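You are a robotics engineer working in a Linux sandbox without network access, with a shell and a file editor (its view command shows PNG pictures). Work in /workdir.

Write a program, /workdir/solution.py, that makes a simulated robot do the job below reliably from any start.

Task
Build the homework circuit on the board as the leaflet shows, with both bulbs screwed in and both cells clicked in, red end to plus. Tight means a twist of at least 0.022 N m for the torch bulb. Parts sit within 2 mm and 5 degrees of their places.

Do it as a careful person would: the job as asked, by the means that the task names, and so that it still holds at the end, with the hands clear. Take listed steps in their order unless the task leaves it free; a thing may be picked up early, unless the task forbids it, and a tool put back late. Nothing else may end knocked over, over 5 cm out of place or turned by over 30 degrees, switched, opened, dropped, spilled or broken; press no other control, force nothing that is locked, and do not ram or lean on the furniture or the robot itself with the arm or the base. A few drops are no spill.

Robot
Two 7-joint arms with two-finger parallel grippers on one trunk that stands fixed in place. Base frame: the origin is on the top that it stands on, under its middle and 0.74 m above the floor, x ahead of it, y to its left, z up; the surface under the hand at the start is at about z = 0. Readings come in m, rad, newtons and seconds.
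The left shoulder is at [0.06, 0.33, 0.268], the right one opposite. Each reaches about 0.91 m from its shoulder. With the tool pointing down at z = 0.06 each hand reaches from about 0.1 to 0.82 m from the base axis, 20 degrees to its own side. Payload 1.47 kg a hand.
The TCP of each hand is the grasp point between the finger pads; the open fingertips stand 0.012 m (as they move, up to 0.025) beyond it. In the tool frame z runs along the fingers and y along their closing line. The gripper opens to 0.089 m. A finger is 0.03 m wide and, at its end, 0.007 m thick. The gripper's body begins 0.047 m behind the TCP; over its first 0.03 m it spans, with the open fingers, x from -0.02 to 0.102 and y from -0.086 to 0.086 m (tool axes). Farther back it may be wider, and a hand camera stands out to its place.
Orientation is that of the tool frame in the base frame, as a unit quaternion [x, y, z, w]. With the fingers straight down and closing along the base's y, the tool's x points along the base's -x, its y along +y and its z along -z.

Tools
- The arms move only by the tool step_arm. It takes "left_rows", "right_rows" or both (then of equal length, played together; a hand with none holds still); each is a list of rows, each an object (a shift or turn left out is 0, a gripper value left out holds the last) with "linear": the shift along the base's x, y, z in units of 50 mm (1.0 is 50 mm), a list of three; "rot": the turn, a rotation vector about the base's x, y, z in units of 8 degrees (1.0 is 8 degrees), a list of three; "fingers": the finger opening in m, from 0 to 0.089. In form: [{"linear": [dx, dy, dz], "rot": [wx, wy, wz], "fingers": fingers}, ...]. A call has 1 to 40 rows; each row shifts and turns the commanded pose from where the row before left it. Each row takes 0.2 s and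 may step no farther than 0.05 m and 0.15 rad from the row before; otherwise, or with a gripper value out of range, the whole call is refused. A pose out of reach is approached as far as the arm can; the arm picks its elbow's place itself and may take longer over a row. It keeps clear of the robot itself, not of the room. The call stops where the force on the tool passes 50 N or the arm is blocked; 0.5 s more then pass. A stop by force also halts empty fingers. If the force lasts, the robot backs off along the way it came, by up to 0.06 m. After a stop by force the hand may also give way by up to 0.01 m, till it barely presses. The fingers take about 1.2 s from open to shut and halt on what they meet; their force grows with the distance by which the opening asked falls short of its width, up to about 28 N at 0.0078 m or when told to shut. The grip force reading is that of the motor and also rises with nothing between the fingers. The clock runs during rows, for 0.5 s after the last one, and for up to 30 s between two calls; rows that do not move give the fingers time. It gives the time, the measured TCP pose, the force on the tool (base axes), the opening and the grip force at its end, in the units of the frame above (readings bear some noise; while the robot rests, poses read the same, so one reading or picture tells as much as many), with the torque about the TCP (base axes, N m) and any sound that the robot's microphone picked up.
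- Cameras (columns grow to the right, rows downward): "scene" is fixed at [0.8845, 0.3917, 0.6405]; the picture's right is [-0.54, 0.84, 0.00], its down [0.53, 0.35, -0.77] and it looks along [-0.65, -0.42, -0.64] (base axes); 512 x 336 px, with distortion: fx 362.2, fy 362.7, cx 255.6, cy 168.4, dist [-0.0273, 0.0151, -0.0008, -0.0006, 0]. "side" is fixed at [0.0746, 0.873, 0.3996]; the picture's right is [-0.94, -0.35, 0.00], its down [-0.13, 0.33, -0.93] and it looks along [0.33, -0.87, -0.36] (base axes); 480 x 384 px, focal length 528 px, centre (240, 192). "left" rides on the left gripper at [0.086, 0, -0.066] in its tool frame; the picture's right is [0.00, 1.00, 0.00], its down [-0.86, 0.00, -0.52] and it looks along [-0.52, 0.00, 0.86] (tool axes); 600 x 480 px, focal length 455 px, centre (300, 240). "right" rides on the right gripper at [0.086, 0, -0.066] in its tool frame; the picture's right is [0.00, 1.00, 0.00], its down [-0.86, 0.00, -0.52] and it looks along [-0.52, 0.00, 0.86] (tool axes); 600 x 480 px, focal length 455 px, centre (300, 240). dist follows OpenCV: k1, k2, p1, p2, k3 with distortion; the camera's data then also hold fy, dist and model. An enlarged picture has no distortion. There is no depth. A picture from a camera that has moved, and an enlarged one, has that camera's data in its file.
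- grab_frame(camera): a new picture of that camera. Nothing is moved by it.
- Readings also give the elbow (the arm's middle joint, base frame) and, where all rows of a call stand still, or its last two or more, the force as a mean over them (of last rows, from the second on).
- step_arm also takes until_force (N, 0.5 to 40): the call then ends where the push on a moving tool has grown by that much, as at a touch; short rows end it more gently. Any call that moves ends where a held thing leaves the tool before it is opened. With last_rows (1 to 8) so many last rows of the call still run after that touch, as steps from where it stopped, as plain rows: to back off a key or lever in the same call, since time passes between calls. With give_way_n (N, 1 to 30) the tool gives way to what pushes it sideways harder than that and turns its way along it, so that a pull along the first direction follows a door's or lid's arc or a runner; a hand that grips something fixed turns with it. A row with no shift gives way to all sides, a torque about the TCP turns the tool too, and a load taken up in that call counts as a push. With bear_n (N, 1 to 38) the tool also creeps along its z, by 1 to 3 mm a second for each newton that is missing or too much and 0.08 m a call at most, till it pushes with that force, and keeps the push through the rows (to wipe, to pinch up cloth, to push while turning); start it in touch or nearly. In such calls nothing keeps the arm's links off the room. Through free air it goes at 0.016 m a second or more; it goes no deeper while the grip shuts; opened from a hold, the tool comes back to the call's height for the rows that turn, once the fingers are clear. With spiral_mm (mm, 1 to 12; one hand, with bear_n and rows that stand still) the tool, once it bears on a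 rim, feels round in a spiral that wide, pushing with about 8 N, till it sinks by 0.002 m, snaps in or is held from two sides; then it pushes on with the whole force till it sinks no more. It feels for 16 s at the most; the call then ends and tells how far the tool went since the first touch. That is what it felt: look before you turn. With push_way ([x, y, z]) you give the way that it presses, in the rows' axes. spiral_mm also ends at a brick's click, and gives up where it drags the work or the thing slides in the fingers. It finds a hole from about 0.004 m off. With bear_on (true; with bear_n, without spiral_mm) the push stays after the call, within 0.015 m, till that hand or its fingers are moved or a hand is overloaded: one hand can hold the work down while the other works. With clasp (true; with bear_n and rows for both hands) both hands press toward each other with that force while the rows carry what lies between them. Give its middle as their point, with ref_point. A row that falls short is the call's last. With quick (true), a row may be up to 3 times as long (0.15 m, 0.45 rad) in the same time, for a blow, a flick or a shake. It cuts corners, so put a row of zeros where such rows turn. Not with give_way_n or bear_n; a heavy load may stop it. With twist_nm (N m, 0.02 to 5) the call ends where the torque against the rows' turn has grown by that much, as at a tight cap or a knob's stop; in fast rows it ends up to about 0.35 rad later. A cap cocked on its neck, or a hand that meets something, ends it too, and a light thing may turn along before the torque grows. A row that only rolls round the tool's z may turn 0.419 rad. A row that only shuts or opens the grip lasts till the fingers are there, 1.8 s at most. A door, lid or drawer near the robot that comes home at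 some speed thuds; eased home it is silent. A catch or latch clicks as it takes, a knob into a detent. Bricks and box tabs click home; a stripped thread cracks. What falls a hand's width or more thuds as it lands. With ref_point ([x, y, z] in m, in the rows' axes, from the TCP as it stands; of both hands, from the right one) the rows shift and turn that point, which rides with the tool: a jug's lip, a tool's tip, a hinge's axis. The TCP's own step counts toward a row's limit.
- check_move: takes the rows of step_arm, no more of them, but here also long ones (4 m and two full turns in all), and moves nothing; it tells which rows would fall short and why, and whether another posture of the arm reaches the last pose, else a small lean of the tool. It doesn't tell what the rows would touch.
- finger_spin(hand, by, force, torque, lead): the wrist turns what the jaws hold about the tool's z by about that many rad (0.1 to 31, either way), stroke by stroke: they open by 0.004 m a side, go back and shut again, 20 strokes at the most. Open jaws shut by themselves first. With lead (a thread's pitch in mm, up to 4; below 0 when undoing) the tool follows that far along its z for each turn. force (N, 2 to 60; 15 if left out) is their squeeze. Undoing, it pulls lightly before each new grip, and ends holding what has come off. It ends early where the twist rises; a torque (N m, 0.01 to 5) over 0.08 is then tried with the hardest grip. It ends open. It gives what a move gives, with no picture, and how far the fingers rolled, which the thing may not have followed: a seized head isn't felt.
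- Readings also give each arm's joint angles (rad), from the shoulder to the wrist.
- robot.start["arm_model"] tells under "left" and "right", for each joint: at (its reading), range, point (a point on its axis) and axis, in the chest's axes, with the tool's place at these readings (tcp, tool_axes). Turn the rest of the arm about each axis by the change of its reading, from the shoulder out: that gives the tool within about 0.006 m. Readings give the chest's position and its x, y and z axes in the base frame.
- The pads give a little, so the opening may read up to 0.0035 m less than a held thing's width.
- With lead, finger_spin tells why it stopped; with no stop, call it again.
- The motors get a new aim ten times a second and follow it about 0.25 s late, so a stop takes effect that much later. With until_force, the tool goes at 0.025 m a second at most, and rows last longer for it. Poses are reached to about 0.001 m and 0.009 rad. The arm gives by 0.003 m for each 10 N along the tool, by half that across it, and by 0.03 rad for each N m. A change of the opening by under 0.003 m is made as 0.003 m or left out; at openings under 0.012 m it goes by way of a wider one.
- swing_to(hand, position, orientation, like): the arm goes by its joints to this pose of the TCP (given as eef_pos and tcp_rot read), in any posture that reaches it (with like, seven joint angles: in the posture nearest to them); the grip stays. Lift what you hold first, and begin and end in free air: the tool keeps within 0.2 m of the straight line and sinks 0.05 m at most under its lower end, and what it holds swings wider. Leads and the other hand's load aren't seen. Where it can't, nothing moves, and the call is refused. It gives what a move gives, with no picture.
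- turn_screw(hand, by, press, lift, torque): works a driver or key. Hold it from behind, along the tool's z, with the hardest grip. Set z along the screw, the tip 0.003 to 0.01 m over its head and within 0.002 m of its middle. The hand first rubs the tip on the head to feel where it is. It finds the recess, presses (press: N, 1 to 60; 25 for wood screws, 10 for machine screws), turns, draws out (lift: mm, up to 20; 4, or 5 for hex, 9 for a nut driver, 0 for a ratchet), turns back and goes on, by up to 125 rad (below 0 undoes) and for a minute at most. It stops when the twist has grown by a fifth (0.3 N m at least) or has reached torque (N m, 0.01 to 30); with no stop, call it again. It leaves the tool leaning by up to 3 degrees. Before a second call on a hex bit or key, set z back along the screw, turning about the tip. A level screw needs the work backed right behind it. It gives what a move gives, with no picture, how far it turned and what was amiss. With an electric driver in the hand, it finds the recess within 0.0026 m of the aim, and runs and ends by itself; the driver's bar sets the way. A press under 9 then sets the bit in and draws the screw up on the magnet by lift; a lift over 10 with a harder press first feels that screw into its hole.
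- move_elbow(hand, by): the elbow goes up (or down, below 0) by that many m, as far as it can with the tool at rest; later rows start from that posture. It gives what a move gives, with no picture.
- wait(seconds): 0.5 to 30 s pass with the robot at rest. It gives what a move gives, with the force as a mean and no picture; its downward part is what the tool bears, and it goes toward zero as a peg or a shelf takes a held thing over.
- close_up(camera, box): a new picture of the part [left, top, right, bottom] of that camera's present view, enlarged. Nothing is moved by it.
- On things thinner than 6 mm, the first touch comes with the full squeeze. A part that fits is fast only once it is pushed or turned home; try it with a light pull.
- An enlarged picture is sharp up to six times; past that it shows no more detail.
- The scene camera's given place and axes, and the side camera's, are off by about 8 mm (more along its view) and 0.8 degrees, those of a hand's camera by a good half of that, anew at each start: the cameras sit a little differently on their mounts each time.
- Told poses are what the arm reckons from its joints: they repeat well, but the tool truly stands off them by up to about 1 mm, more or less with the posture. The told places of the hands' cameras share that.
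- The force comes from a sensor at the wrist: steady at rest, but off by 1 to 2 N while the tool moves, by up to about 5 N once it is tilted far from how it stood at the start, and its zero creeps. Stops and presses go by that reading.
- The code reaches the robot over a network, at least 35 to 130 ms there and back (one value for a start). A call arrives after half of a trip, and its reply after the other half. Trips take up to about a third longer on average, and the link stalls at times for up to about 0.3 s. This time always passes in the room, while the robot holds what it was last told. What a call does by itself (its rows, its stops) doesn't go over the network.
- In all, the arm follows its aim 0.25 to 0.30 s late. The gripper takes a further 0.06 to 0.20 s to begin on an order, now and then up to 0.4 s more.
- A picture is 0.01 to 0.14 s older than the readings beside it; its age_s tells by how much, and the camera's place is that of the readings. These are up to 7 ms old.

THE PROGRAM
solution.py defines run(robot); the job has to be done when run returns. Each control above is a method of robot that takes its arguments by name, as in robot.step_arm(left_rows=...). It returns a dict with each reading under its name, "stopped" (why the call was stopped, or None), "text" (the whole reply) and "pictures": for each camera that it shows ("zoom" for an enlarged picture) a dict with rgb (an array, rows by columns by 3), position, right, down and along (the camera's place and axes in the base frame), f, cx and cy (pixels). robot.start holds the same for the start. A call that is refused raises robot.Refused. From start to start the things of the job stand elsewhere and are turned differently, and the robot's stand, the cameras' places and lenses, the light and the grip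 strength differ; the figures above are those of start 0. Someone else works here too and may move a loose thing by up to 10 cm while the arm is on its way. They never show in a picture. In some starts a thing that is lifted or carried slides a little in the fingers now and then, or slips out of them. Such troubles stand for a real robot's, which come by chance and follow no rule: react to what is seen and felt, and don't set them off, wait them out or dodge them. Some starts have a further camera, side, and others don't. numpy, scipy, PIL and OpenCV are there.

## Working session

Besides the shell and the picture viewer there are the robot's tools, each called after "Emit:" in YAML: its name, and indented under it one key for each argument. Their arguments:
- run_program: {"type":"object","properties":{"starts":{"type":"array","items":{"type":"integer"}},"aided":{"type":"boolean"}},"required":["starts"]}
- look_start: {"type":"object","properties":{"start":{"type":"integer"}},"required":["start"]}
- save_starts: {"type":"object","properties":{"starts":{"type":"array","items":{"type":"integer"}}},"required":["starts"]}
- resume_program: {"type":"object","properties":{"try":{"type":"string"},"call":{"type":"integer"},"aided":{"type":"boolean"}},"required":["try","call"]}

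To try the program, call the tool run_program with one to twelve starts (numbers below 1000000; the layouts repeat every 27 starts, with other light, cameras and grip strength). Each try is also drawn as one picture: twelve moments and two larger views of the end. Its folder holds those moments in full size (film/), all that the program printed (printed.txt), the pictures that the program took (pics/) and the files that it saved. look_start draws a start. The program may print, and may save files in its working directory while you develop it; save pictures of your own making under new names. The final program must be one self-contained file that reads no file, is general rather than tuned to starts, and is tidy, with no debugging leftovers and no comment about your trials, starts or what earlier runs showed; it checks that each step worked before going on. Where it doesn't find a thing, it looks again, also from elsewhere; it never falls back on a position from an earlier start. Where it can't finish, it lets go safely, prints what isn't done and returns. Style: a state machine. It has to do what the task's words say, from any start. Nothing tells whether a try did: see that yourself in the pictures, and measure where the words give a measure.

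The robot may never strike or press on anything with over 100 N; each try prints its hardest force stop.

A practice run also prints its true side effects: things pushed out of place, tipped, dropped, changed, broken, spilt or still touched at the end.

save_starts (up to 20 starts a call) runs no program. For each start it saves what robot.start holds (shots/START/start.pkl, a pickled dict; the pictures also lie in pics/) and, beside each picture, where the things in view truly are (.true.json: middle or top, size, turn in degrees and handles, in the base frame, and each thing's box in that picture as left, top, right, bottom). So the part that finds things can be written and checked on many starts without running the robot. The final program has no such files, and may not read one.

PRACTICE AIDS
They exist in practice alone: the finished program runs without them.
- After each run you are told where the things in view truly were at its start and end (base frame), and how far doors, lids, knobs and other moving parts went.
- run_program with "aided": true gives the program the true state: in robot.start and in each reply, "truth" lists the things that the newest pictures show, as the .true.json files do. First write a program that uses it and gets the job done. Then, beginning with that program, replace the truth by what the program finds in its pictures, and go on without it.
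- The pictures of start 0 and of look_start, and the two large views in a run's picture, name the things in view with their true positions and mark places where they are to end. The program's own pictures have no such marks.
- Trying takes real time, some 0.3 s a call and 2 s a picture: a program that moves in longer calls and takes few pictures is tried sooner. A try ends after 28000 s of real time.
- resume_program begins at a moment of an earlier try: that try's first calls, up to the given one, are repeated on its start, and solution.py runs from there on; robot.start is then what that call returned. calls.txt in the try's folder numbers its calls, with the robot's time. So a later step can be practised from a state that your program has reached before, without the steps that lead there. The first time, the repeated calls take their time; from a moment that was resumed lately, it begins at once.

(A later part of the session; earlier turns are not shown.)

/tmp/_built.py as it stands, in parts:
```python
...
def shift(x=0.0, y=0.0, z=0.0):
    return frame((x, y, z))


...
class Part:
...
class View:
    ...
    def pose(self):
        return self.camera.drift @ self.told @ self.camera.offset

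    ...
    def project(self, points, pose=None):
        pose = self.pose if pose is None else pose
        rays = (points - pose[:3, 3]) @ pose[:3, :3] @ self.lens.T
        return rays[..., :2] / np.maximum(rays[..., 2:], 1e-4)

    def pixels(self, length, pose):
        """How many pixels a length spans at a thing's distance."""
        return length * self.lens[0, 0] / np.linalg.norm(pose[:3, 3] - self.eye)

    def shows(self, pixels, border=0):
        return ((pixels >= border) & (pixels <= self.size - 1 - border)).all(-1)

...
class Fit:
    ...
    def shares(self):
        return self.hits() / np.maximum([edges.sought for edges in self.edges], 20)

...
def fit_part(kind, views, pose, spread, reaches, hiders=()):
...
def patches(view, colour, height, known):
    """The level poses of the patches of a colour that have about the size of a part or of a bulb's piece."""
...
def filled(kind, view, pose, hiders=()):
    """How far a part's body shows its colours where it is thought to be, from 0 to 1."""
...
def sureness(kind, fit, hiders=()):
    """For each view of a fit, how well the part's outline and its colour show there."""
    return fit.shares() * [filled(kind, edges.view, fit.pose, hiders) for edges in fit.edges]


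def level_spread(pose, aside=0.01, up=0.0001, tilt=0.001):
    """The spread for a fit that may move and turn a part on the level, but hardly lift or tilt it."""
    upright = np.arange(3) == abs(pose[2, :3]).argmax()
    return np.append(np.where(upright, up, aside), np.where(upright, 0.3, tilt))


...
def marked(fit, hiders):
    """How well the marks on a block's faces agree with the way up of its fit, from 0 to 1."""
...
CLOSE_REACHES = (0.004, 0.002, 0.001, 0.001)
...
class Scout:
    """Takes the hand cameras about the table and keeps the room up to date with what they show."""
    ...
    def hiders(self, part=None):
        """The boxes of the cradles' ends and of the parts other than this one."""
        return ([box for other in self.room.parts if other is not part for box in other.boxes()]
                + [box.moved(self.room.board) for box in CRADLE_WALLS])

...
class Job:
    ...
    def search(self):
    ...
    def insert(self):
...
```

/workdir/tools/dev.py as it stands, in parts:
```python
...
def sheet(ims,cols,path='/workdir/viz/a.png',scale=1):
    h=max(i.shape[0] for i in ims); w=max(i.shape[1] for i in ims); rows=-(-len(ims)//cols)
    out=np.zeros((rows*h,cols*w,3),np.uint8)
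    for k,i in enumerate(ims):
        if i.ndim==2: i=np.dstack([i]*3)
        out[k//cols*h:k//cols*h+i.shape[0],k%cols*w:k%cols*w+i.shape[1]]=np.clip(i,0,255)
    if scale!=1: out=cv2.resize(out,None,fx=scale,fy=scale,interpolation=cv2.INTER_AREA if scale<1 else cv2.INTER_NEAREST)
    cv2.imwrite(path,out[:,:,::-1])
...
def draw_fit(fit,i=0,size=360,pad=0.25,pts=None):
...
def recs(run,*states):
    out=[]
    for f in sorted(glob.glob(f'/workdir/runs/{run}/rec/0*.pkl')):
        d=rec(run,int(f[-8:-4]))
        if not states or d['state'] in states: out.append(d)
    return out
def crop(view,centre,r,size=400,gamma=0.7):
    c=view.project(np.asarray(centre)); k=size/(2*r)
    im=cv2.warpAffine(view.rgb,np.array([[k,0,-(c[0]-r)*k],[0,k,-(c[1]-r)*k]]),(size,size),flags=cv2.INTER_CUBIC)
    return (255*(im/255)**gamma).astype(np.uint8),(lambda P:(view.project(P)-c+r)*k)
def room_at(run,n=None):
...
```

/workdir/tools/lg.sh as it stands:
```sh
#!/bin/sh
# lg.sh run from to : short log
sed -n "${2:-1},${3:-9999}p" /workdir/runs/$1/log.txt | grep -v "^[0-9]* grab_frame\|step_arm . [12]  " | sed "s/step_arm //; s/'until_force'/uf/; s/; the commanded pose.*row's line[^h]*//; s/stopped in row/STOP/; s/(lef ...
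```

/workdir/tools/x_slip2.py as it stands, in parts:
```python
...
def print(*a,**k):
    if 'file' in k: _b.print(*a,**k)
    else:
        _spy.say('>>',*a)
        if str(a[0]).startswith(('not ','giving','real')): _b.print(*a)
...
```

```bash
cd /workdir; cat src/d_views.py src/e_fit.py
```

```text
# ---------------------------------------------------------------------------------------------------------------------
# Pictures and the board in them
# ---------------------------------------------------------------------------------------------------------------------


@dataclass
class Camera:
    """What is learnt about a camera.

    The mount is its told pose on the tool and the offset is how it sits off that pose. The drift is how far its arm
    stands off all told poses, and the gains balance its colours.
    """
    offset: np.ndarray = field(default_factory=np.eye(4).copy)
    gains: np.ndarray = field(default_factory=np.ones(3, np.float32).copy)
    mount: np.ndarray = field(default_factory=CAMERA_MOUNT.copy)
    drift: np.ndarray = field(default_factory=np.eye(4).copy)
    readings: int = 0

    def note_mount(self, mount):
        self.readings += 1
        self.mount[:3, 3] += (mount - self.mount)[:3, 3] / self.readings


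class View:
    def __init__(self, picture, camera, gap=None):
        self.rgb = np.asarray(picture["rgb"], np.uint8)
        self.told = frame(picture["position"], np.array([picture["right"], picture["down"], picture["along"]]).T)
        self.told[:3, :3] = Rotation.from_matrix(self.told[:3, :3]).as_matrix()
        self.lens = np.diag([picture["f"], picture["f"], 1.0])
        self.lens[:2, 2] = picture["cx"] - 0.5, picture["cy"] - 0.5
        self.size = np.array(self.rgb.shape[1::-1])
        self.camera, self.gap = camera, gap

    @property
    def pose(self):
        return self.camera.drift @ self.told @ self.camera.offset

    @property
    def eye(self):
        return self.pose[:3, 3]

    @property
    def tool(self):
        return self.camera.drift @ self.told @ inverse(self.camera.mount)

    def fingers(self):
        return [] if self.gap is None else [box.moved(self.tool) for box in finger_boxes(self.gap)]

    def colours(self):
        return self.rgb * self.camera.gains

    def project(self, points, pose=None):
        pose = self.pose if pose is None else pose
        rays = (points - pose[:3, 3]) @ pose[:3, :3] @ self.lens.T
        return rays[..., :2] / np.maximum(rays[..., 2:], 1e-4)

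    def pixels(self, length, pose):
        """How many pixels a length spans at a thing's distance."""
        return length * self.lens[0, 0] / np.linalg.norm(pose[:3, 3] - self.eye)

    def shows(self, pixels, border=0):
        return ((pixels >= border) & (pixels <= self.size - 1 - border)).all(-1)

    def at(self, pixels):
        """The colours at those of the pixels that lie in the picture."""
        columns, rows = np.round(pixels[self.shows(pixels)]).astype(int).T
        return self.rgb[rows, columns].astype(np.float32)

    def on_level(self, pixels, height):
        """The points at this height that the pixels show."""
        rays = np.insert(np.asarray(pixels, float), 2, 1, axis=-1) @ inverse(self.lens).T @ self.pose[:3, :3].T
        return self.eye + rays * (height - self.eye[2]) / np.minimum(rays[..., 2:], -1e-6)

    def plan(self, image, origin, step, shape, height, blank=0):
        """The image laid onto a level grid whose rows run along x and whose columns run along y."""
        grid = np.array([[0, step, origin[0]], [step, 0, origin[1]], [0, 0, height], [0, 0, 1]])
        warp = self.lens @ (inverse(self.pose) @ grid)[:3]
        flat = cv2.warpPerspective(image, warp, tuple(shape[::-1]), flags=cv2.INTER_LINEAR | cv2.WARP_INVERSE_MAP,
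                                   borderValue=blank)
        flat[np.add.outer(np.arange(shape[0]) * warp[2, 1], np.arange(shape[1]) * warp[2, 0]) < -warp[2, 2]] = blank
        return flat


def silhouettes(view, boxes, margin):
    mask = np.zeros(view.rgb.shape[:2], np.uint8)
    for box in boxes:
        corners = Box(box.pose, box.half + margin).corners()
        if ((corners - view.eye) @ view.pose[:3, 2]).min() > 0.01:
            cv2.fillConvexPoly(mask, cv2.convexHull(np.round(view.project(corners)).astype(np.int32)), 1)
    return mask > 0


def board_template(step, yaw):
    """The board as its blue light shows it, on a grid like that of View.plan."""
    fine = step / 3
    image = np.full((3 * (2 * int(0.175 / step) + 1),) * 2, 0.15, np.float32)

    def paint(box, value):
        corners = box.moved(turn(z=yaw)).corners()[:, 1::-1] / fine + (len(image) - 1) / 2
        cv2.fillConvexPoly(image, cv2.convexHull(np.round(corners).astype(np.int32)), value)

    paint(Box(np.eye(4), np.append(BOARD_HALF, 0)), 1.0)
    for node, way in STRIPS:
        across = np.cross((0, 0, 1), way) * STRIP_WIDTH / 2
        paint(Box.between(node - across, node + way * STRIP_LENGTH + across), 0.2)
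    for box in CRADLE_BOXES:
        paint(box, 0.0)
    return cv2.resize(image, None, fx=1 / 3, fy=1 / 3, interpolation=cv2.INTER_AREA)


def find_board(view, near=None):
    """The board's rough pose in a view and how well it matches, searched everywhere or near a known pose."""
    level = BOARD_TOP if near is None else near[2, 3]
    if near is None:
        step, origin, span, yaws = 0.004, np.array([-0.15, -1.0]), (1.1, 2.0), np.arange(-180, 180, 4) * DEG
    else:
        step, origin, span, yaws = 0.002, near[:2, 3] - 0.24, (0.48, 0.48), heading(near) + np.arange(-6, 7) * DEG
    flat = view.plan(view.rgb[..., 2].astype(np.float32), origin, step, (np.array(span) / step).astype(int), level)

    def detail(image):
        return image - cv2.GaussianBlur(image, None, 0.012 / step)

    flat, best = detail(flat), (None, -1.0)
    flat[::2, ::2] += 0.5
    for yaw in yaws:
        template = detail(board_template(step, yaw))
        _, score, _, corner = cv2.minMaxLoc(cv2.matchTemplate(flat, template, cv2.TM_CCOEFF_NORMED))
        if score > best[1]:
            x, y = origin + (np.array(corner[::-1]) + len(template) // 2) * step
            best = (shift(x, y, level) @ turn(z=yaw), score)
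    return best


# ---------------------------------------------------------------------------------------------------------------------
# Fitting shapes to the edges in pictures
# ---------------------------------------------------------------------------------------------------------------------

EDGE_STEP = 0.5

# How far a hand's camera may sit off its mount, an arm off all its told poses, and the hand off a single one.
MOUNT_SPREAD = [0.0035, 0.0035, 0.007] + [0.4 * DEG] * 3
DRIFT_SPREAD = [0.0015] * 2
HAND_SPREAD = [0.0005] * 3 + [0.15 * DEG] * 3


@dataclass
class Edges:
    """Points of a model, and the lines in a view on which they were found."""
    view: View
    points: np.ndarray
    normals: np.ndarray
    lines: np.ndarray
    sought: int

    def misses(self, pose, camera=None):
        return (self.view.project(apply(pose, self.points), camera) * self.normals).sum(-1) - self.lines


def seek_edges(view, pose, points, tangents, inward, reach, strength, hiders=()):
    """Looks across the model's edges, as far as the reach, for the strongest step in the picture."""
    places = apply(pose, points)
    pixels = view.project(places)
    along = unit(view.project(apply(pose, points + 1e-4 * tangents)) - pixels)
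    normals = along[:, ::-1] * (1, -1)
    normals *= np.where(((view.project(apply(pose, inward)) - pixels) * normals).sum(-1) > 0, -1, 1)[:, None]
    radius = int(max(2.0, view.pixels(reach, pose)) / EDGE_STEP) + 8
    seen = view.shows(pixels, 5)
    for box in [*view.fingers(), *hiders]:
        seen &= ~box.hides(places, view.eye)
    points, pixels, normals = points[seen], pixels[seen], normals[seen]
    if not seen.any():
        return Edges(view, points, normals, np.zeros(0), 0)
    offsets = np.arange(-radius, radius + 1) * EDGE_STEP
    across = (pixels[:, None] + offsets[:, None] * normals[:, None]).astype(np.float32)
    aside = (normals[:, None, ::-1] * (1, -1)).astype(np.float32)
    profile = sum(cv2.remap(view.rgb, across + k * aside, None, cv2.INTER_LINEAR, borderMode=cv2.BORDER_REPLICATE)
                  .astype(np.float32) for k in (-1, 0, 1)) / 3 * view.camera.gains
    steps = strength(profile) * np.exp(-0.7 * (offsets / (radius * EDGE_STEP)) ** 2)
    peak = steps[:, 7:-7].argmax(1) + 7
    before, best, after = (steps[np.arange(len(peak)), peak + k] for k in (-1, 0, 1))
    found = (best > 1) & (best >= np.maximum(before, after))
    offset = offsets[peak] + EDGE_STEP * 0.5 * (before - after) / np.minimum(before - 2 * best + after, -1e-6)
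    return Edges(view, points[found], normals[found], ((pixels * normals).sum(-1) + offset)[found], len(points))


def slope(profile):
    return ndimage.gaussian_filter1d(profile, 1.5, axis=1, order=1) / EDGE_STEP


def solve(misses, start, spread, scale, weight):
    """Robust least squares for unknowns that are expected within the spread about zero."""
    unknowns = np.array(start, float)
    for _ in range(5):
        miss = misses(unknowns)
        if not len(miss):
            break
        slopes = np.stack([(misses(unknowns + step) - miss) / 1e-6 for step in np.eye(len(unknowns)) * 1e-6], 1)
        weights = weight / (1 + (miss / scale) ** 2) ** 2
        firmness = 1 / np.asarray(spread) ** 2
        unknowns -= np.linalg.solve((slopes.T * weights) @ slopes + np.diag(firmness),
                                    (slopes.T * weights) @ miss + firmness * unknowns)
    return unknowns


@dataclass
class Fit:
    pose: np.ndarray
    edges: list

    def hits(self):
        return np.array([(abs(edges.misses(self.pose)) < max(1.5, edges.view.pixels(0.0004, self.pose))).sum()
                         for edges in self.edges])

    def shares(self):
        return self.hits() / np.maximum([edges.sought for edges in self.edges], 20)

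    @property
    def share(self):
        """How much of what should be in sight was found where it should be."""
        return self.hits().sum() / max(sum(edges.sought for edges in self.edges), 20)


def settle(seek, views, pose, spread, reaches):
    """Moves a pose, within the spread along and about its own axes, till the model lies on the views' edges."""
    unknowns, found = np.zeros(6), []
    for reach in reaches:
        found = [seek(view, pose @ nudge(unknowns), reach) for view in views]
        pixels = max(view.pixels(reach, pose) for view in views)

        def misses(six):
            moved = pose @ nudge(six)
            return np.concatenate([edges.misses(moved) for edges in found])

        count = sum(len(edges.lines) for edges in found)
        unknowns = solve(misses, unknowns, spread, max(pixels, 1.5), 100 / max(count, 100))
    return Fit(pose @ nudge(unknowns), found)


def strip_edges():
    """Points on the strips' long edges, with the edge's direction and a point inside."""
    return np.array([(node + along * way + side * STRIP_WIDTH / 2 * np.cross((0, 0, 1), way), way, node + along * way)
                     for node, way in STRIPS for along in np.linspace(0.007, 0.014, 4) for side in (-1, 1)])


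STRIP_EDGES = np.swapaxes(strip_edges(), 0, 1)


def fit_board(view, pose, spread, reaches, hiders=()):
    hiders = [*hiders, *(box.moved(pose) for box in CRADLE_BOXES)]

    def brass_to_board(profile):
        return slope(profile[..., 2]) / (0.04 * profile[..., 2].max(1, keepdims=True) + 2)

    def seek(view, pose, reach):
        return seek_edges(view, pose, *STRIP_EDGES, reach, brass_to_board, hiders)

    return settle(seek, [view], pose, spread, reaches)


def sight_board(view, rough):
    """The board's fit in a far view, where it may show well off the rough pose, or None."""
    matches = [find_board(view, shift(z=lift) @ rough) for lift in (-0.014, 0, 0.014)]
    pose, score = max(matches, key=lambda match: match[1])
    fit = fit_board(view, pose, [0.005] * 3 + [0.02] * 3, (0.005, 0.003, 0.002))
    return fit if score > 0.4 and fit.share > 0.7 else None


def calibrate(fits):
    """Finds the board's pose, and each camera's offset, drift and colour balance, from fits of the board."""
    found = [fit.edges[0] for fit in fits]
    cameras = list({id(edges.view.camera): edges.view.camera for edges in found}.values())
    middle = shift(*np.median([fit.pose[:2, 3] for fit in fits], axis=0), BOARD_TOP) @ turn(z=heading(fits[0].pose))

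    def misses(unknowns):
        place, mounts, hands = np.split(unknowns, [3, 3 + 8 * len(cameras)])
        board = middle @ shift(*place[:2]) @ turn(z=place[2])
        for camera, eight in zip(cameras, mounts.reshape(-1, 8)):
            camera.offset, camera.drift = nudge(eight[:6]), shift(*eight[6:])
        tools = [edges.view.tool @ nudge(six) for edges, six in zip(found, hands.reshape(-1, 6))]
        return np.concatenate([edges.misses(board, tool @ edges.view.camera.mount @ edges.view.camera.offset)
                               for edges, tool in zip(found, tools)])

    spread = [0.1] * 3 + (MOUNT_SPREAD + DRIFT_SPREAD) * len(cameras) + HAND_SPREAD * len(found)
    unknowns = np.zeros(len(spread))
    for scale in (50, 1.5):
        unknowns = solve(misses, unknowns, spread, scale, 4)
    misses(unknowns)
    if abs(unknowns / spread).max() > 7:
        raise Trouble("the views of the board disagree")
    board = middle @ shift(*unknowns[:2]) @ turn(z=unknowns[2])
    bare = apply(board, [(x, y, 0) for x in (-0.035, 0.035) for y in (-0.07, 0, 0.07)])
    for camera in cameras:
        views = [edges.view for edges in found if edges.view.camera is camera]
        tints = np.concatenate([view.at(view.project(bare)) for view in views])
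        camera.gains = (1 / np.median(tints / tints[:, 1:2].clip(1), axis=0)).astype(np.float32)
    return board
```

```bash
cd /workdir; W=170 tools/lg.sh 041_start725627 59 68;  W=170 tools/lg.sh 041_start725627 224 380 | grep -v "board share\|grab_frame\|swing"
```

```text
== approach t=195 switch right G(0, -15, 0.0, room=0.0045) slot cost 3.7 [ 0.557 -0.282  0.008] -> [ 0.385 -0.05   0.02 ]
   part switch hits 0/121 sure 0.00 moved [0. 0. 0.] [0. 0. 0.]
>> the switch is not where it was
== search t=222
== approach t=874 holder left G(0, 0, 0.0, room=0.0045) slot cost 0.5 [ 0.26  -0.16   0.008] -> [0.245 0.02  0.02 ]
   part holder hits 105/110 sure 0.95 moved [0.2 1.1 0. ] [-0.  0.  0.]
== grasp t=880
472 l 15 {uf: 4.0} [0.2595, -0.1619, 0.029] F [-0.9, -0.3, -0.1] gap 0.0267 0.0 
477 l 7  [0.2594, -0.162, 0.0849] F [-1.0, -0.1, -0.5] gap 0.0061 0.2 STOP 7 the held thing left the tool; the commanded pose is now the measured one
>> grasp: the holder did not come up with the hand: STOP 7 the held thing left the tool; the commanded pose is now the measured one
== recover t=892
>> the holder has slipped out of the fingers
== search t=892
   height holder None
== choose t=1044
== approach t=1044 switch right G(180, 0, -0.006, room=0.0045) slot cost 2.0 [ 0.507 -0.292  0.008] -> [ 0.385 -0.05   0.02 ]
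   part switch hits 115/125 sure 0.92 moved [0.2 0.4 0. ] [-0.  -0.   0.1]
== grasp t=1050
602 r 15 {uf: 4.0} [0.5071, -0.2852, 0.0293] F [0.4, 0.8, -0.5] gap 0.0264 0.0 
607 r 7  [0.5066, -0.2854, 0.0845] F [0.4, 0.7, -1.1] gap 0.018 27.9 
== carry t=1062
== align t=1074
   part switch hits 65/106 sure 0.61 moved [ 0.1  0.2 -0. ] [-0. -0. -0.]
   part switch hits 67/106 sure 0.63 moved [-1.4  0.2 -1.6] [-0.   0.5 -0. ]
613 r 10 {uf: 4.0} [0.3853, -0.0554, 0.0614] F [0.7, 0.5, -0.6] gap 0.018 27.6 
   part switch hits 66/106 sure 0.62 moved [ 0.1  0.2 -0. ] [-0.  0. -0.]
   part switch hits 69/106 sure 0.65 moved [-1.4  0.2 -1.5] [-0.   0.9 -0. ]
616 r 3 {uf: 4.0} [0.3853, -0.0554, 0.0562] F [0.4, 0.8, -0.7] gap 0.018 27.8 
== insert t=1085
617 r 19 {uf: 4.0} [0.3855, -0.0553, 0.0412] F [0.8, 0.8, -0.1] gap 0.018 28.1 STOP 18 forcehe tool got
620 r 7  [0.3852, -0.0553, 0.0967] F [0.1, 1.3, -0.9] gap 0.0275 0.0 
== check t=1095
   part switch hits 110/126 sure 0.87 moved [-0.6  0.3 -0.4] [-0.1  0.1 -0.3]
   height switch -0.4
== choose t=1096
== approach t=1103 holder left G(180, 0, 0.0, room=0.0028) TABLE cost 0.4 [ 0.272 -0.169  0.009] -> [ 0.26  -0.16   0.009]
   part holder hits 69/77 sure 0.90 moved [ 0.   0.  -0.4] [-0.   0.1  0. ]
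== grasp t=1124
636 l 15 {uf: 4.0} [0.2726, -0.1645, 0.0302] F [-1.3, -0.4, 0.3] gap 0.0316 0.1 
641 l 7  [0.2728, -0.1646, 0.0862] F [-1.2, -1.0, -0.3] gap 0.0261 27.8 
== carry t=1138
== lay_down t=1144
643 l 12 {uf: 4.0} [0.2545, -0.1613, 0.041] F [-1.1, -0.7, -0.1] gap 0.0261 27.9 
644 l 16 {uf: 4.0} [0.255, -0.1621, 0.0312] F [-1.0, -0.6, 0.4] gap 0.0261 28.3 STOP 15 forcehe tool got
647 l 7  [0.2544, -0.1615, 0.0868] F [-1.1, -0.9, 0.3] gap 0.0313 0.2 
== choose t=1160
== approach t=1161 holder left G(90, -12, -0.011, room=0.0028) TABLE cost 2.4 [ 0.26  -0.16   0.009] -> [ 0.164 -0.047  0.011]
   part holder hits 54/109 sure 0.50 moved [ 1.4  0.  -0.3] [-0.  -0.3 -0. ]
>> the holder is not where it was
== search t=1168
   height holder None
== choose t=1214
== approach t=1216 holder left G(270, 0, -0.004, shallow=T, room=0.0028) TABLE cost 4.5 [ 0.261 -0.162  0.011] -> [ 0.164 -0.047  0.011]
   part holder hits 40/109 sure 0.37 moved [-0.2  0.2  0.6] [ 0.1 -0.8  0.1]
>> the holder is not where it was
== search t=1234
   height holder None
== choose t=1283
== approach t=1285 holder left G(270, 0, -0.007, room=0.0028) TABLE cost 5.7 [ 0.261 -0.162  0.009] -> [ 0.164 -0.047  0.011]
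   part holder hits 55/109 sure 0.50 moved [-0.  -0.   0.5] [ 0.   0.2 -0. ]
>> the holder is not where it was
== search t=1304
```

```bash
cd /workdir; cat src/b_things.py
```

```text
# ---------------------------------------------------------------------------------------------------------------------
# The board and the parts
# ---------------------------------------------------------------------------------------------------------------------
# The board's frame lies in the middle of its top, with x toward the cradles. A part's frame lies in the middle of its
# body or its glass, with x along it: toward a cell's red end and toward a bulb's thread.

BOARD_TOP = 0.012
BOARD_HALF = np.array([0.1, 0.135])
PITCH = 0.07
STRIP_WIDTH = 0.006
STRIP_LENGTH = 0.021
PIN_SIZE = (0.002, 0.01)
CRADLES = ((0.07, 0.0), (0.07, 0.07))
CRADLE_BOXES = [Box.between((x - 0.0095, y - 0.0295, 0), (x + 0.0095, y + 0.0295, 0.0155)) for x, y in CRADLES]
CRADLE_WALLS = [Box.between((x - 0.0085, y + end * 0.026, 0), (x + 0.0085, y + end * 0.0295, 0.016))
                for x, y in CRADLES for end in (-1, 1)]
BLOCK_HALF = np.array([0.025, 0.009, 0.008])
CELL_RADIUS = 0.007
GLASS_RADIUS = 0.0075
BULB_FOOT = 0.0203
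SOCKET_RIM = 0.018
RACK_FLOOR = 0.005


def board_strips():
    """The node and the direction of each brass strip."""
    nodes = [np.array([i, j, 0]) * PITCH for i in (-1, 0, 1) for j in (-1.5, -0.5, 0.5, 1.5)]
    for node, other in itertools.permutations(nodes, 2):
        middle = (node + other)[:2] / 2
        if np.linalg.norm(other - node) < 1.1 * PITCH and not any(np.allclose(middle, place) for place in CRADLES):
            yield node, unit(other - node)


STRIPS = list(board_strips())
PINS = np.array([(node + 0.018 * way)[:2] for node, way in STRIPS])


@dataclass
class Solid:
    """A convex piece of one colour."""
    colour: str
    points: np.ndarray

    def __post_init__(self):
        self.box = Box.between(self.points.min(0), self.points.max(0))


def rod(colour, axis, profile, centre=(0, 0, 0)):
    """A solid of revolution about a part's axis; the profile lists (place along the axis, radius)."""
    rings = [(along, radius * np.cos(a), radius * np.sin(a))
             for along, radius in profile for a in np.arange(0, 360, 15) * DEG]
    return Solid(colour, np.roll(rings, axis, axis=1) + centre)


def block(colour, *fittings):
    eyelets = [rod("brass", 2, [(BLOCK_HALF[2], 0.0042)], (x, 0, 0)) for x in (-0.017, 0.017)]
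    return [Solid(colour, Box(np.eye(4), BLOCK_HALF).corners()), *fittings, *eyelets]


SOLIDS = {
    "switch": block("red", rod("pale", 2, [(0.008, 0.0075), (0.011, 0.0075)]),
                    rod("pale", 2, [(0.011, 0.005), (0.018, 0.005), (0.019, 0.0045)])),
    "resistor": block("green", rod("pale", 0, [(-0.009, 0.0032), (0.009, 0.0032)], (0, 0, 0.0114))),
    "holder": block("yellow", rod("brass", 2, [(0.008, 0.007), (SOCKET_RIM, 0.007)])),
    "link": block("blue"),
    "cell": [rod("blue", 0, [(-0.025, CELL_RADIUS), (0.0098, CELL_RADIUS)]),
             rod("red", 0, [(0.0098, 0.0072), (0.023, 0.0072)])],
    "bulb": [rod("pale", 0, [(-0.0087, 0.0045), (-0.008, 0.0062), (-0.0068, 0.0072), (-0.005, GLASS_RADIUS),
                             (0.005, GLASS_RADIUS), (0.009, 0.0048)]),
             rod("pale", 0, [(0.009, 0.0045), (0.0194, 0.0045), (BULB_FOOT, 0.0036)])],
}
ROUND = ("cell", "bulb")

# The points of each part that the pads may meet.
BODIES = {kind: np.concatenate([solid.points for solid in solids]) for kind, solids in SOLIDS.items()}
BODIES["cell"] = rod("blue", 0, [(-0.025, CELL_RADIUS), (0.025, CELL_RADIUS)]).points


def extent(kind):
    """The box round a part, in its own frame."""
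    return Box.between(BODIES[kind].min(0), BODIES[kind].max(0))


def covering_balls(kind, pose):
    """Balls (x, y, z, radius) that cover a part at this pose."""
    span = extent(kind)
    radius = span.half[1:].max()
    centres = [(x, 0, 0) for x in np.linspace(-1, 1, 5) * (span.half[0] - 0.7 * radius)]
    return np.insert(apply(pose @ span.pose, centres), 3, radius, axis=1)


def resting(kind, pose):
    """The pose moved up or down till the part touches the table."""
    return shift(z=-apply(pose, BODIES[kind])[:, 2].min()) @ pose


def lyings(kind):
    """How a part may lie on the table: the right way up, on its ends, on its sides, upside down."""
    if kind == "bulb":
        return [shift(z=0.0072) @ turn(y=-3 * DEG), resting(kind, turn(y=-90 * DEG))]
    rolls = () if kind == "cell" else (90, -90, 180)
    turns = [turn(y=pitch * DEG) for pitch in (0, 90, -90)] + [turn(x=roll * DEG) for roll in rolls]
    return [resting(kind, pose) for pose in turns]


LYINGS = {kind: lyings(kind) for kind in SOLIDS}


@dataclass(eq=False)
class Part:
    kind: str
    pose: np.ndarray

    def boxes(self):
        return [solid.box.moved(self.pose) for solid in SOLIDS[self.kind] if solid.box.half.min() > 1e-4]

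    @property
    def lying(self):
        """The way to lie on the table that is nearest to how the part lies."""
        return max(LYINGS[self.kind], key=lambda lying: lying[2, :3] @ self.pose[2, :3])

    @property
    def tipped(self):
        return self.lying is not LYINGS[self.kind][0]

    @property
    def raised(self):
        return (self.pose - self.lying)[2, 3] > 0.65 * RACK_FLOOR

    @property
    def bed(self):
        """The frame of what the part lies on, at the part's middle. A bulb's is level, however the bulb is tilted."""
        bed = self.pose @ inverse(self.lying)
        return frame(self.pose[:3, 3], (turn(z=heading(bed)) if self.kind == "bulb" else bed)[:3, :3])

    def laying(self):
        """The way in which the part gets onto the table if it is laid there as it lies on its bed."""
        return resting(self.kind, inverse(self.bed) @ self.pose)

    def body(self):
        return apply(self.pose, BODIES[self.kind])

    def flattened(self):
        """The part's pose if it lay flat on the table."""
        return shift(*self.pose[:2, 3]) @ turn(z=heading(self.pose @ inverse(self.lying))) @ self.lying

    def lies_flat(self):
        """Whether the part lies about flat on the table, or seems to lie even lower."""
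        span, flat = extent(self.kind), self.flattened()
        pose = shift(z=max((flat - self.pose)[2, 3], 0)) @ self.pose
        return abs(span.moved(flat).corners() - span.moved(pose).corners()).max() < 0.0025


@dataclass(eq=False)
class Slot:
    """A place of the circuit.

    It has the leaflet's step, its part's final pose in the board's frame, and the height above that pose at which the
    part comes to rest before it is clicked or screwed home.
    """
    step: int
    kind: str
    pose: np.ndarray
    entry: float = 0.0
    part: Part = None
    done: bool = False

    def __str__(self):
        return f"the {self.kind} at ({self.pose[0, 3]:.3f}, {self.pose[1, 3]:.3f}) on the board"


def circuit():
    """The places in the order of the leaflet's steps."""
    along_x, along_y = np.eye(4), turn(z=-90 * DEG)
    blocks = [(2, "switch", 0.07, -0.07, along_y), (2, "resistor", -0.035, -0.035, along_x),
              (2, "holder", 0, 0, along_y), (2, "holder", -0.07, 0, along_y),
              (3, "link", 0.035, 0.105, along_x), (3, "link", 0, 0.07, along_y), (3, "link", -0.035, 0.035, along_x),
              (3, "link", 0, -0.07, along_y), (3, "link", 0.035, -0.105, along_x)]
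    return ([Slot(step, kind, shift(x, y, BLOCK_HALF[2]) @ way) for step, kind, x, y, way in blocks]
            + [Slot(4, "cell", shift(x, y, 0.011) @ along_y, 0.0055) for x, y in CRADLES]
            + [Slot(4, "bulb", shift(x, y, 0.016 + BULB_FOOT) @ turn(y=90 * DEG), 0.004)
               for _, kind, x, y, _ in blocks if kind == "holder"])


NEEDED = Counter(slot.kind for slot in circuit())
```

```bash
cd /workdir/tools; cat > /tmp/d4.py <<'E'
import sys; sys.path.insert(0,"/workdir/tools")
from dev import *
run='041_start725627'
R=[r for r in recs(run,'approach') if r['part'][0]=='holder' and r['n']>600]
ims=[]
for r in R[:10]:
    v=r['view']; pose=r['part'][1]
    part=Part('holder',pose)
    spread = level_spread(part.pose)
    fit=fit_part('holder',[v],pose,spread,CLOSE_REACHES)
    print(r['n'],'share %.2f filled %.2f'%(fit.share,filled('holder',v,fit.pose)),np.round(pose[2,:3],2),v.camera.gains)
    if len(ims)<12:
        ims.append(crop(v,pose[:3,3],110,360)[0]); ims.append(draw_fit(fit))
sheet(ims,4)
E
python /tmp/d4.py
```

```text
634 share 0.90 filled 1.00 [0. 1. 0.] [0.96  1.    1.095]
652 share 0.50 filled 1.00 [0. 1. 0.] [0.96  1.    1.095]
696 share 0.50 filled 1.00 [ 0.02 -1.   -0.08] [0.96  1.    1.095]
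741 share 0.50 filled 1.00 [ 0. -1.  0.] [0.96  1.    1.095]
790 share 0.50 filled 1.00 [0. 1. 0.] [0.96  1.    1.095]
832 share 0.52 filled 1.00 [0. 1. 0.] [0.96  1.    1.095]
875 share 0.52 filled 1.00 [0. 1. 0.] [0.96  1.    1.095]
920 share 0.51 filled 1.00 [ 0. -1.  0.] [0.96  1.    1.095]
962 share 0.29 filled 1.00 [-0.01  1.   -0.07] [0.96  1.    1.095]
```

View /workdir/viz/a.png

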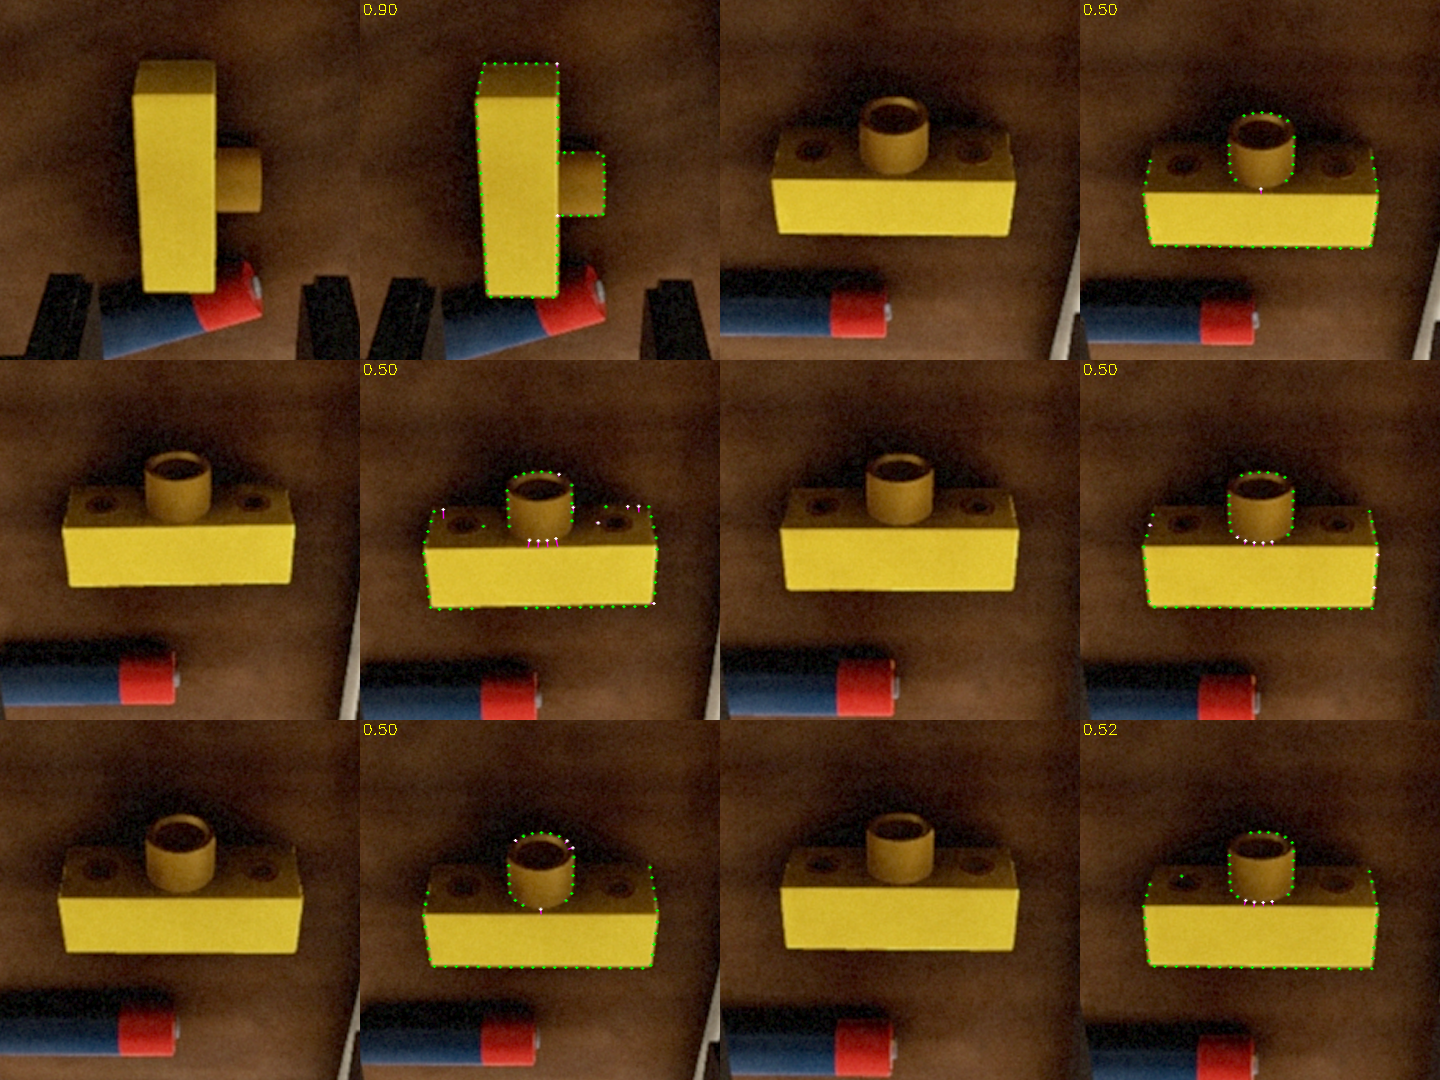

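```bash
cd /workdir; python - <<'E'
import glob,re
import numpy as np
S={}
for f in sorted(glob.glob('runs/03[4-9]_*/log.txt')+glob.glob('runs/04*_*/log.txt')):
    L=open(f).read().split('\n')
    for i,l in enumerate(L):
        if l.startswith('== approach'):
            for j in range(i+1,min(i+12,len(L))):
                if L[j].startswith('=='): break
                m=re.match(r'   part (\w+) hits (\d+)/(\d+) sure ([\d.]+)',L[j])
                if m:
                    S.setdefault(m[1],[]).append(float(m[4]))
                    if float(m[4])<0.66:
                        nxt=[x for x in L[j:] if x.startswith('== approach') and ' '+m[1]+' ' in x][:1]
                        pos=lambda x:re.search(r'cost [\d.]+ (\[.*?\])',x)[1]
                        print(f.split('/')[1],m[1],m[2],m[3],m[4],pos(l),'->',nxt and pos(nxt[0]) if float(m[4])<=.55 else '')
                    break
for k,v in S.items(): print(k,len(v),np.percentile(v,[2,5,10,25,50]).round(2))
E
```

```text
034_start135 bulb 8 48 0.02 [ 0.46  -0.041  0.008] -> [ 0.454 -0.039  0.007]
034_start135 bulb 0 46 0.00 [ 0.48  -0.302  0.007] -> [ 0.576 -0.273  0.007]
034_start136 cell 40 64 0.62 [0.251 0.214 0.007] -> 
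035_start147 switch 0 130 0.00 [ 0.494 -0.289  0.008] -> [ 0.553 -0.303  0.008]
035_start149 bulb 8 20 0.40 [0.269 0.521 0.022] -> [0.268 0.521 0.022]
035_start151 holder 0 106 0.00 [ 0.23  -0.31   0.008] -> [ 0.17  -0.37   0.008]
035_start153 cell 40 64 0.62 [ 0.426 -0.095  0.007] -> 
037_start162 bulb 14 47 0.10 [ 0.46  -0.04   0.008] -> [ 0.456 -0.038  0.007]
038_start164 link 0 89 0.00 [0.146 0.032 0.008] -> [0.453 0.195 0.008]
038_start166 switch 0 130 0.00 [ 0.175 -0.236  0.008] -> [ 0.192 -0.314  0.008]
038_start166 bulb 18 47 0.15 [ 0.4   -0.26   0.008] -> [ 0.396 -0.257  0.007]
038_start172 cell 35 65 0.54 [0.197 0.089 0.007] -> [0.197 0.089 0.007]
038_start176 link 0 89 0.00 [0.249 0.768 0.008] -> [0.219 0.818 0.008]
038_start180 cell 0 59 0.00 [ 0.246 -0.345  0.007] -> [ 0.203 -0.303  0.007]
041_start155173 bulb 14 48 0.14 [ 0.4   -0.26   0.008] -> [ 0.406 -0.263  0.007]
041_start599994 bulb 14 48 0.11 [ 0.46  -0.04   0.008] -> [ 0.456 -0.038  0.007]
041_start725627 switch 0 121 0.00 [ 0.557 -0.282  0.008] -> [ 0.507 -0.292  0.008]
041_start725627 holder 54 109 0.50 [ 0.26  -0.16   0.009] -> [ 0.261 -0.162  0.011]
041_start725627 holder 40 109 0.37 [ 0.261 -0.162  0.011] -> [ 0.261 -0.162  0.009]
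041_start725627 holder 55 109 0.50 [ 0.261 -0.162  0.009] -> [ 0.261 -0.162  0.009]
041_start725627 holder 55 109 0.50 [ 0.261 -0.162  0.009] -> [ 0.261 -0.162  0.009]
041_start725627 holder 57 109 0.52 [ 0.261 -0.162  0.009] -> [ 0.261 -0.161  0.009]
041_start725627 holder 57 109 0.52 [ 0.261 -0.161  0.009] -> [ 0.261 -0.162  0.009]
041_start725627 holder 56 109 0.51 [ 0.261 -0.162  0.009] -> [ 0.261 -0.162  0.011]
041_start725627 holder 53 109 0.49 [ 0.261 -0.162  0.011] -> [ 0.261 -0.162  0.009]
041_start725627 holder 54 109 0.50 [ 0.261 -0.162  0.009] -> [ 0.261 -0.162  0.011]
switch 66 [0.   0.72 0.81 0.88 0.92]
resistor 60 [0.88 0.9  0.91 0.92 0.94]
holder 138 [0.5  0.51 0.83 0.9  0.94]
link 304 [0.85 0.93 0.94 0.96 0.96]
cell 154 [0.63 0.78 0.85 0.92 0.97]
bulb 244 [0.15 0.93 0.96 1.   1.  ]
```

```bash
cd /workdir/tools; cat > /tmp/d5.py <<'E'
import sys; sys.path.insert(0,"/workdir/tools")
from dev import *
run='041_start725627'
R=[r for r in recs(run,'search') if r['n']<400]
print(len(R),[r['n'] for r in R])
P=np.array([.507,-.292,.008]); ims=[]
for r in R:
    v=r['view']
    if v.shows(v.project(P),15):
        im=crop(v,P,v.pixels(0.06,shift(*P)),240)[0]; cv2.putText(im,str(r['n']),(2,14),0,.5,(255,255,0),1); ims.append(im)
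sheet(ims[:18],6)
E
python /tmp/d5.py
```

```text
55 [157, 160, 165, 170, 173, 176, 179, 183, 186, 191, 200, 203, 207, 210, 213, 217, 220, 224, 228, 232, 235, 243, 248, 253, 258, 261, 264, 267, 275, 279, 282, 286, 291, 294, 297, 300, 303, 306, 309, 313, 317, 324, 327, 330, 333, 337, 341, 344, 348, 351, 355, 363, 367, 371, 375]
```

View /workdir/viz/a.png

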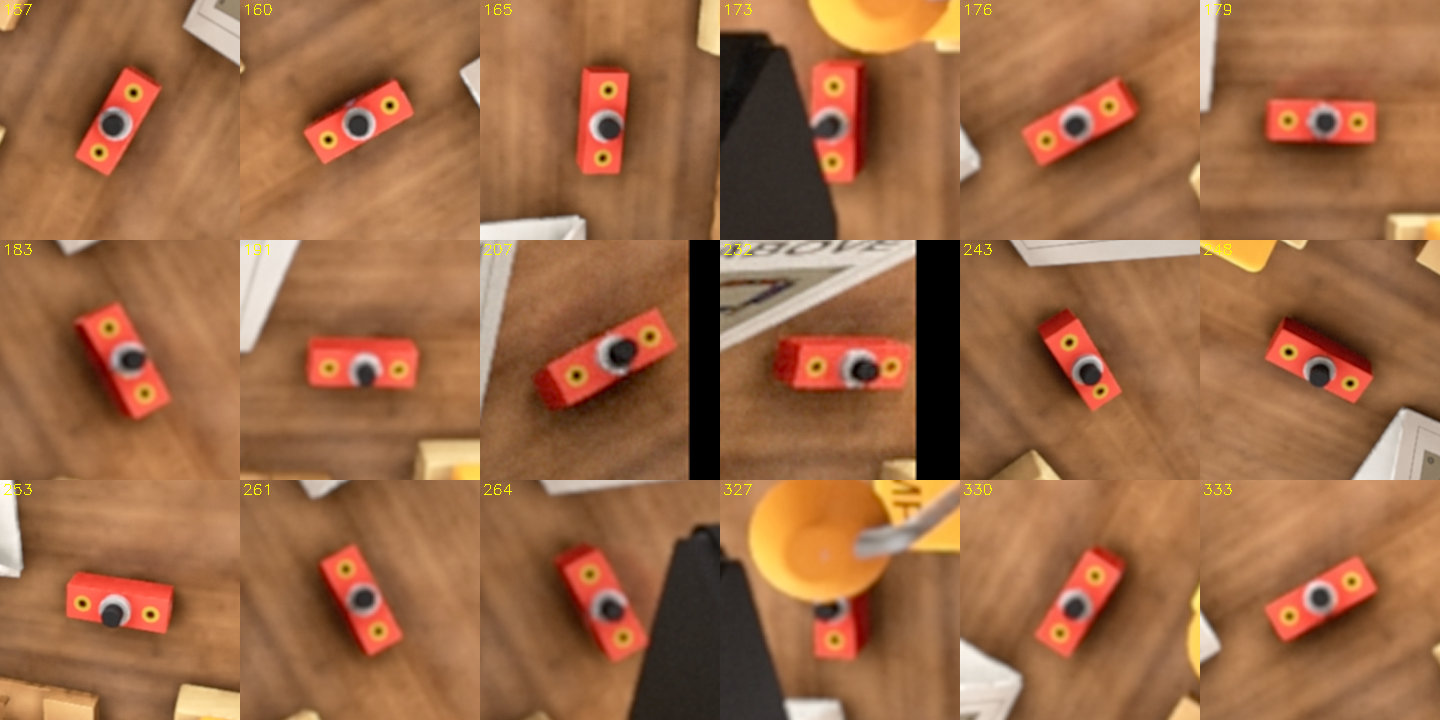

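```bash
cd /workdir/tools; cat > /tmp/d6.py <<'E'
import sys; sys.path.insert(0,"/workdir/tools")
from dev import *
run='041_start725627'
R={r['n']:r for r in recs(run,'search') if r['n']<400}
room=room_at(run,157); sc=Scout(None,room); known=sc.hiders()
V=[R[n]['view'] for n in (157,160,165)]
for n in R: print(n,np.round(R[n]['view'].eye,2),end=' ') if n<260 else 0
print()
ims=[]
for v in V:
    for patch in patches(v,'red',0.008,known):
        for fa in (fit_tumbled,fit_lying):
            fit=fa('switch',[v]+[o for o in V if o is not v],patch,[])
            if fit: 
                print(fa.__name__,np.round(patch[:2,3],3),np.round(fit.pose[:3,3],4),np.round(fit.pose[2,:3],2),sureness('switch',fit),fit.shares(),'marked %.2f'%marked(fit,[])); ims+=[draw_fit(fit,i,260) for i in range(3)]
            else: print(fa.__name__,np.round(patch[:2,3],3),None)
sheet(ims[:18],6)
E
python /tmp/d6.py
```

```text
157 [ 0.53 -0.22  0.3 ] 160 [ 0.46 -0.26  0.3 ] 165 [ 0.58 -0.38  0.3 ] 170 [ 0.1  -0.42  0.5 ] 173 [ 0.32 -0.42  0.5 ] 176 [ 0.53 -0.42  0.5 ] 179 [ 0.53 -0.2   0.5 ] 183 [ 0.32 -0.2   0.5 ] 186 [ 0.1 -0.2  0.5] 191 [ 0.72 -0.2   0.48] 200 [0.1  0.02 0.5 ] 203 [0.32 0.02 0.5 ] 207 [0.53 0.02 0.5 ] 210 [0.53 0.24 0.5 ] 213 [0.32 0.24 0.5 ] 217 [0.1  0.24 0.5 ] 220 [0.1  0.46 0.5 ] 224 [0.32 0.46 0.5 ] 228 [0.53 0.46 0.5 ] 232 [0.64 0.08 0.48] 235 [0.72 0.24 0.48] 243 [ 0.5  -0.15  0.23] 248 [ 0.4  -0.34  0.23] 253 [ 0.62 -0.34  0.23] 258 [ 0.1  -0.26  0.5 ] 
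fit_tumbled [ 0.506 -0.293] [ 0.508 -0.278 -0.002] [ 0.99 -0.09  0.1 ] [0.422 0.588 0.113] [0.422 0.588 0.116] marked 0.57
fit_lying [ 0.506 -0.293] [ 0.506 -0.292  0.009] [ 0.01 -0.    1.  ] [0.85  0.824 0.926] [0.85  0.824 0.926] marked 1.00
fit_tumbled [ 0.507 -0.293] [ 0.508 -0.278 -0.004] [ 0.99 -0.09  0.1 ] [0.553 0.44  0.126] [0.553 0.44  0.151] marked 0.49
fit_lying [ 0.507 -0.293] [ 0.506 -0.292  0.009] [ 0.01 -0.    1.  ] [0.814 0.86  0.926] [0.814 0.86  0.926] marked 1.00
fit_tumbled [ 0.506 -0.292] [ 0.507 -0.312 -0.003] [0.97 0.22 0.05] [0.143 0.298 0.524] [0.176 0.298 0.524] marked 0.47
fit_lying [ 0.506 -0.292] [ 0.506 -0.292  0.009] [ 0.01 -0.    1.  ] [0.926 0.86  0.814] [0.926 0.86  0.814] marked 1.00
```

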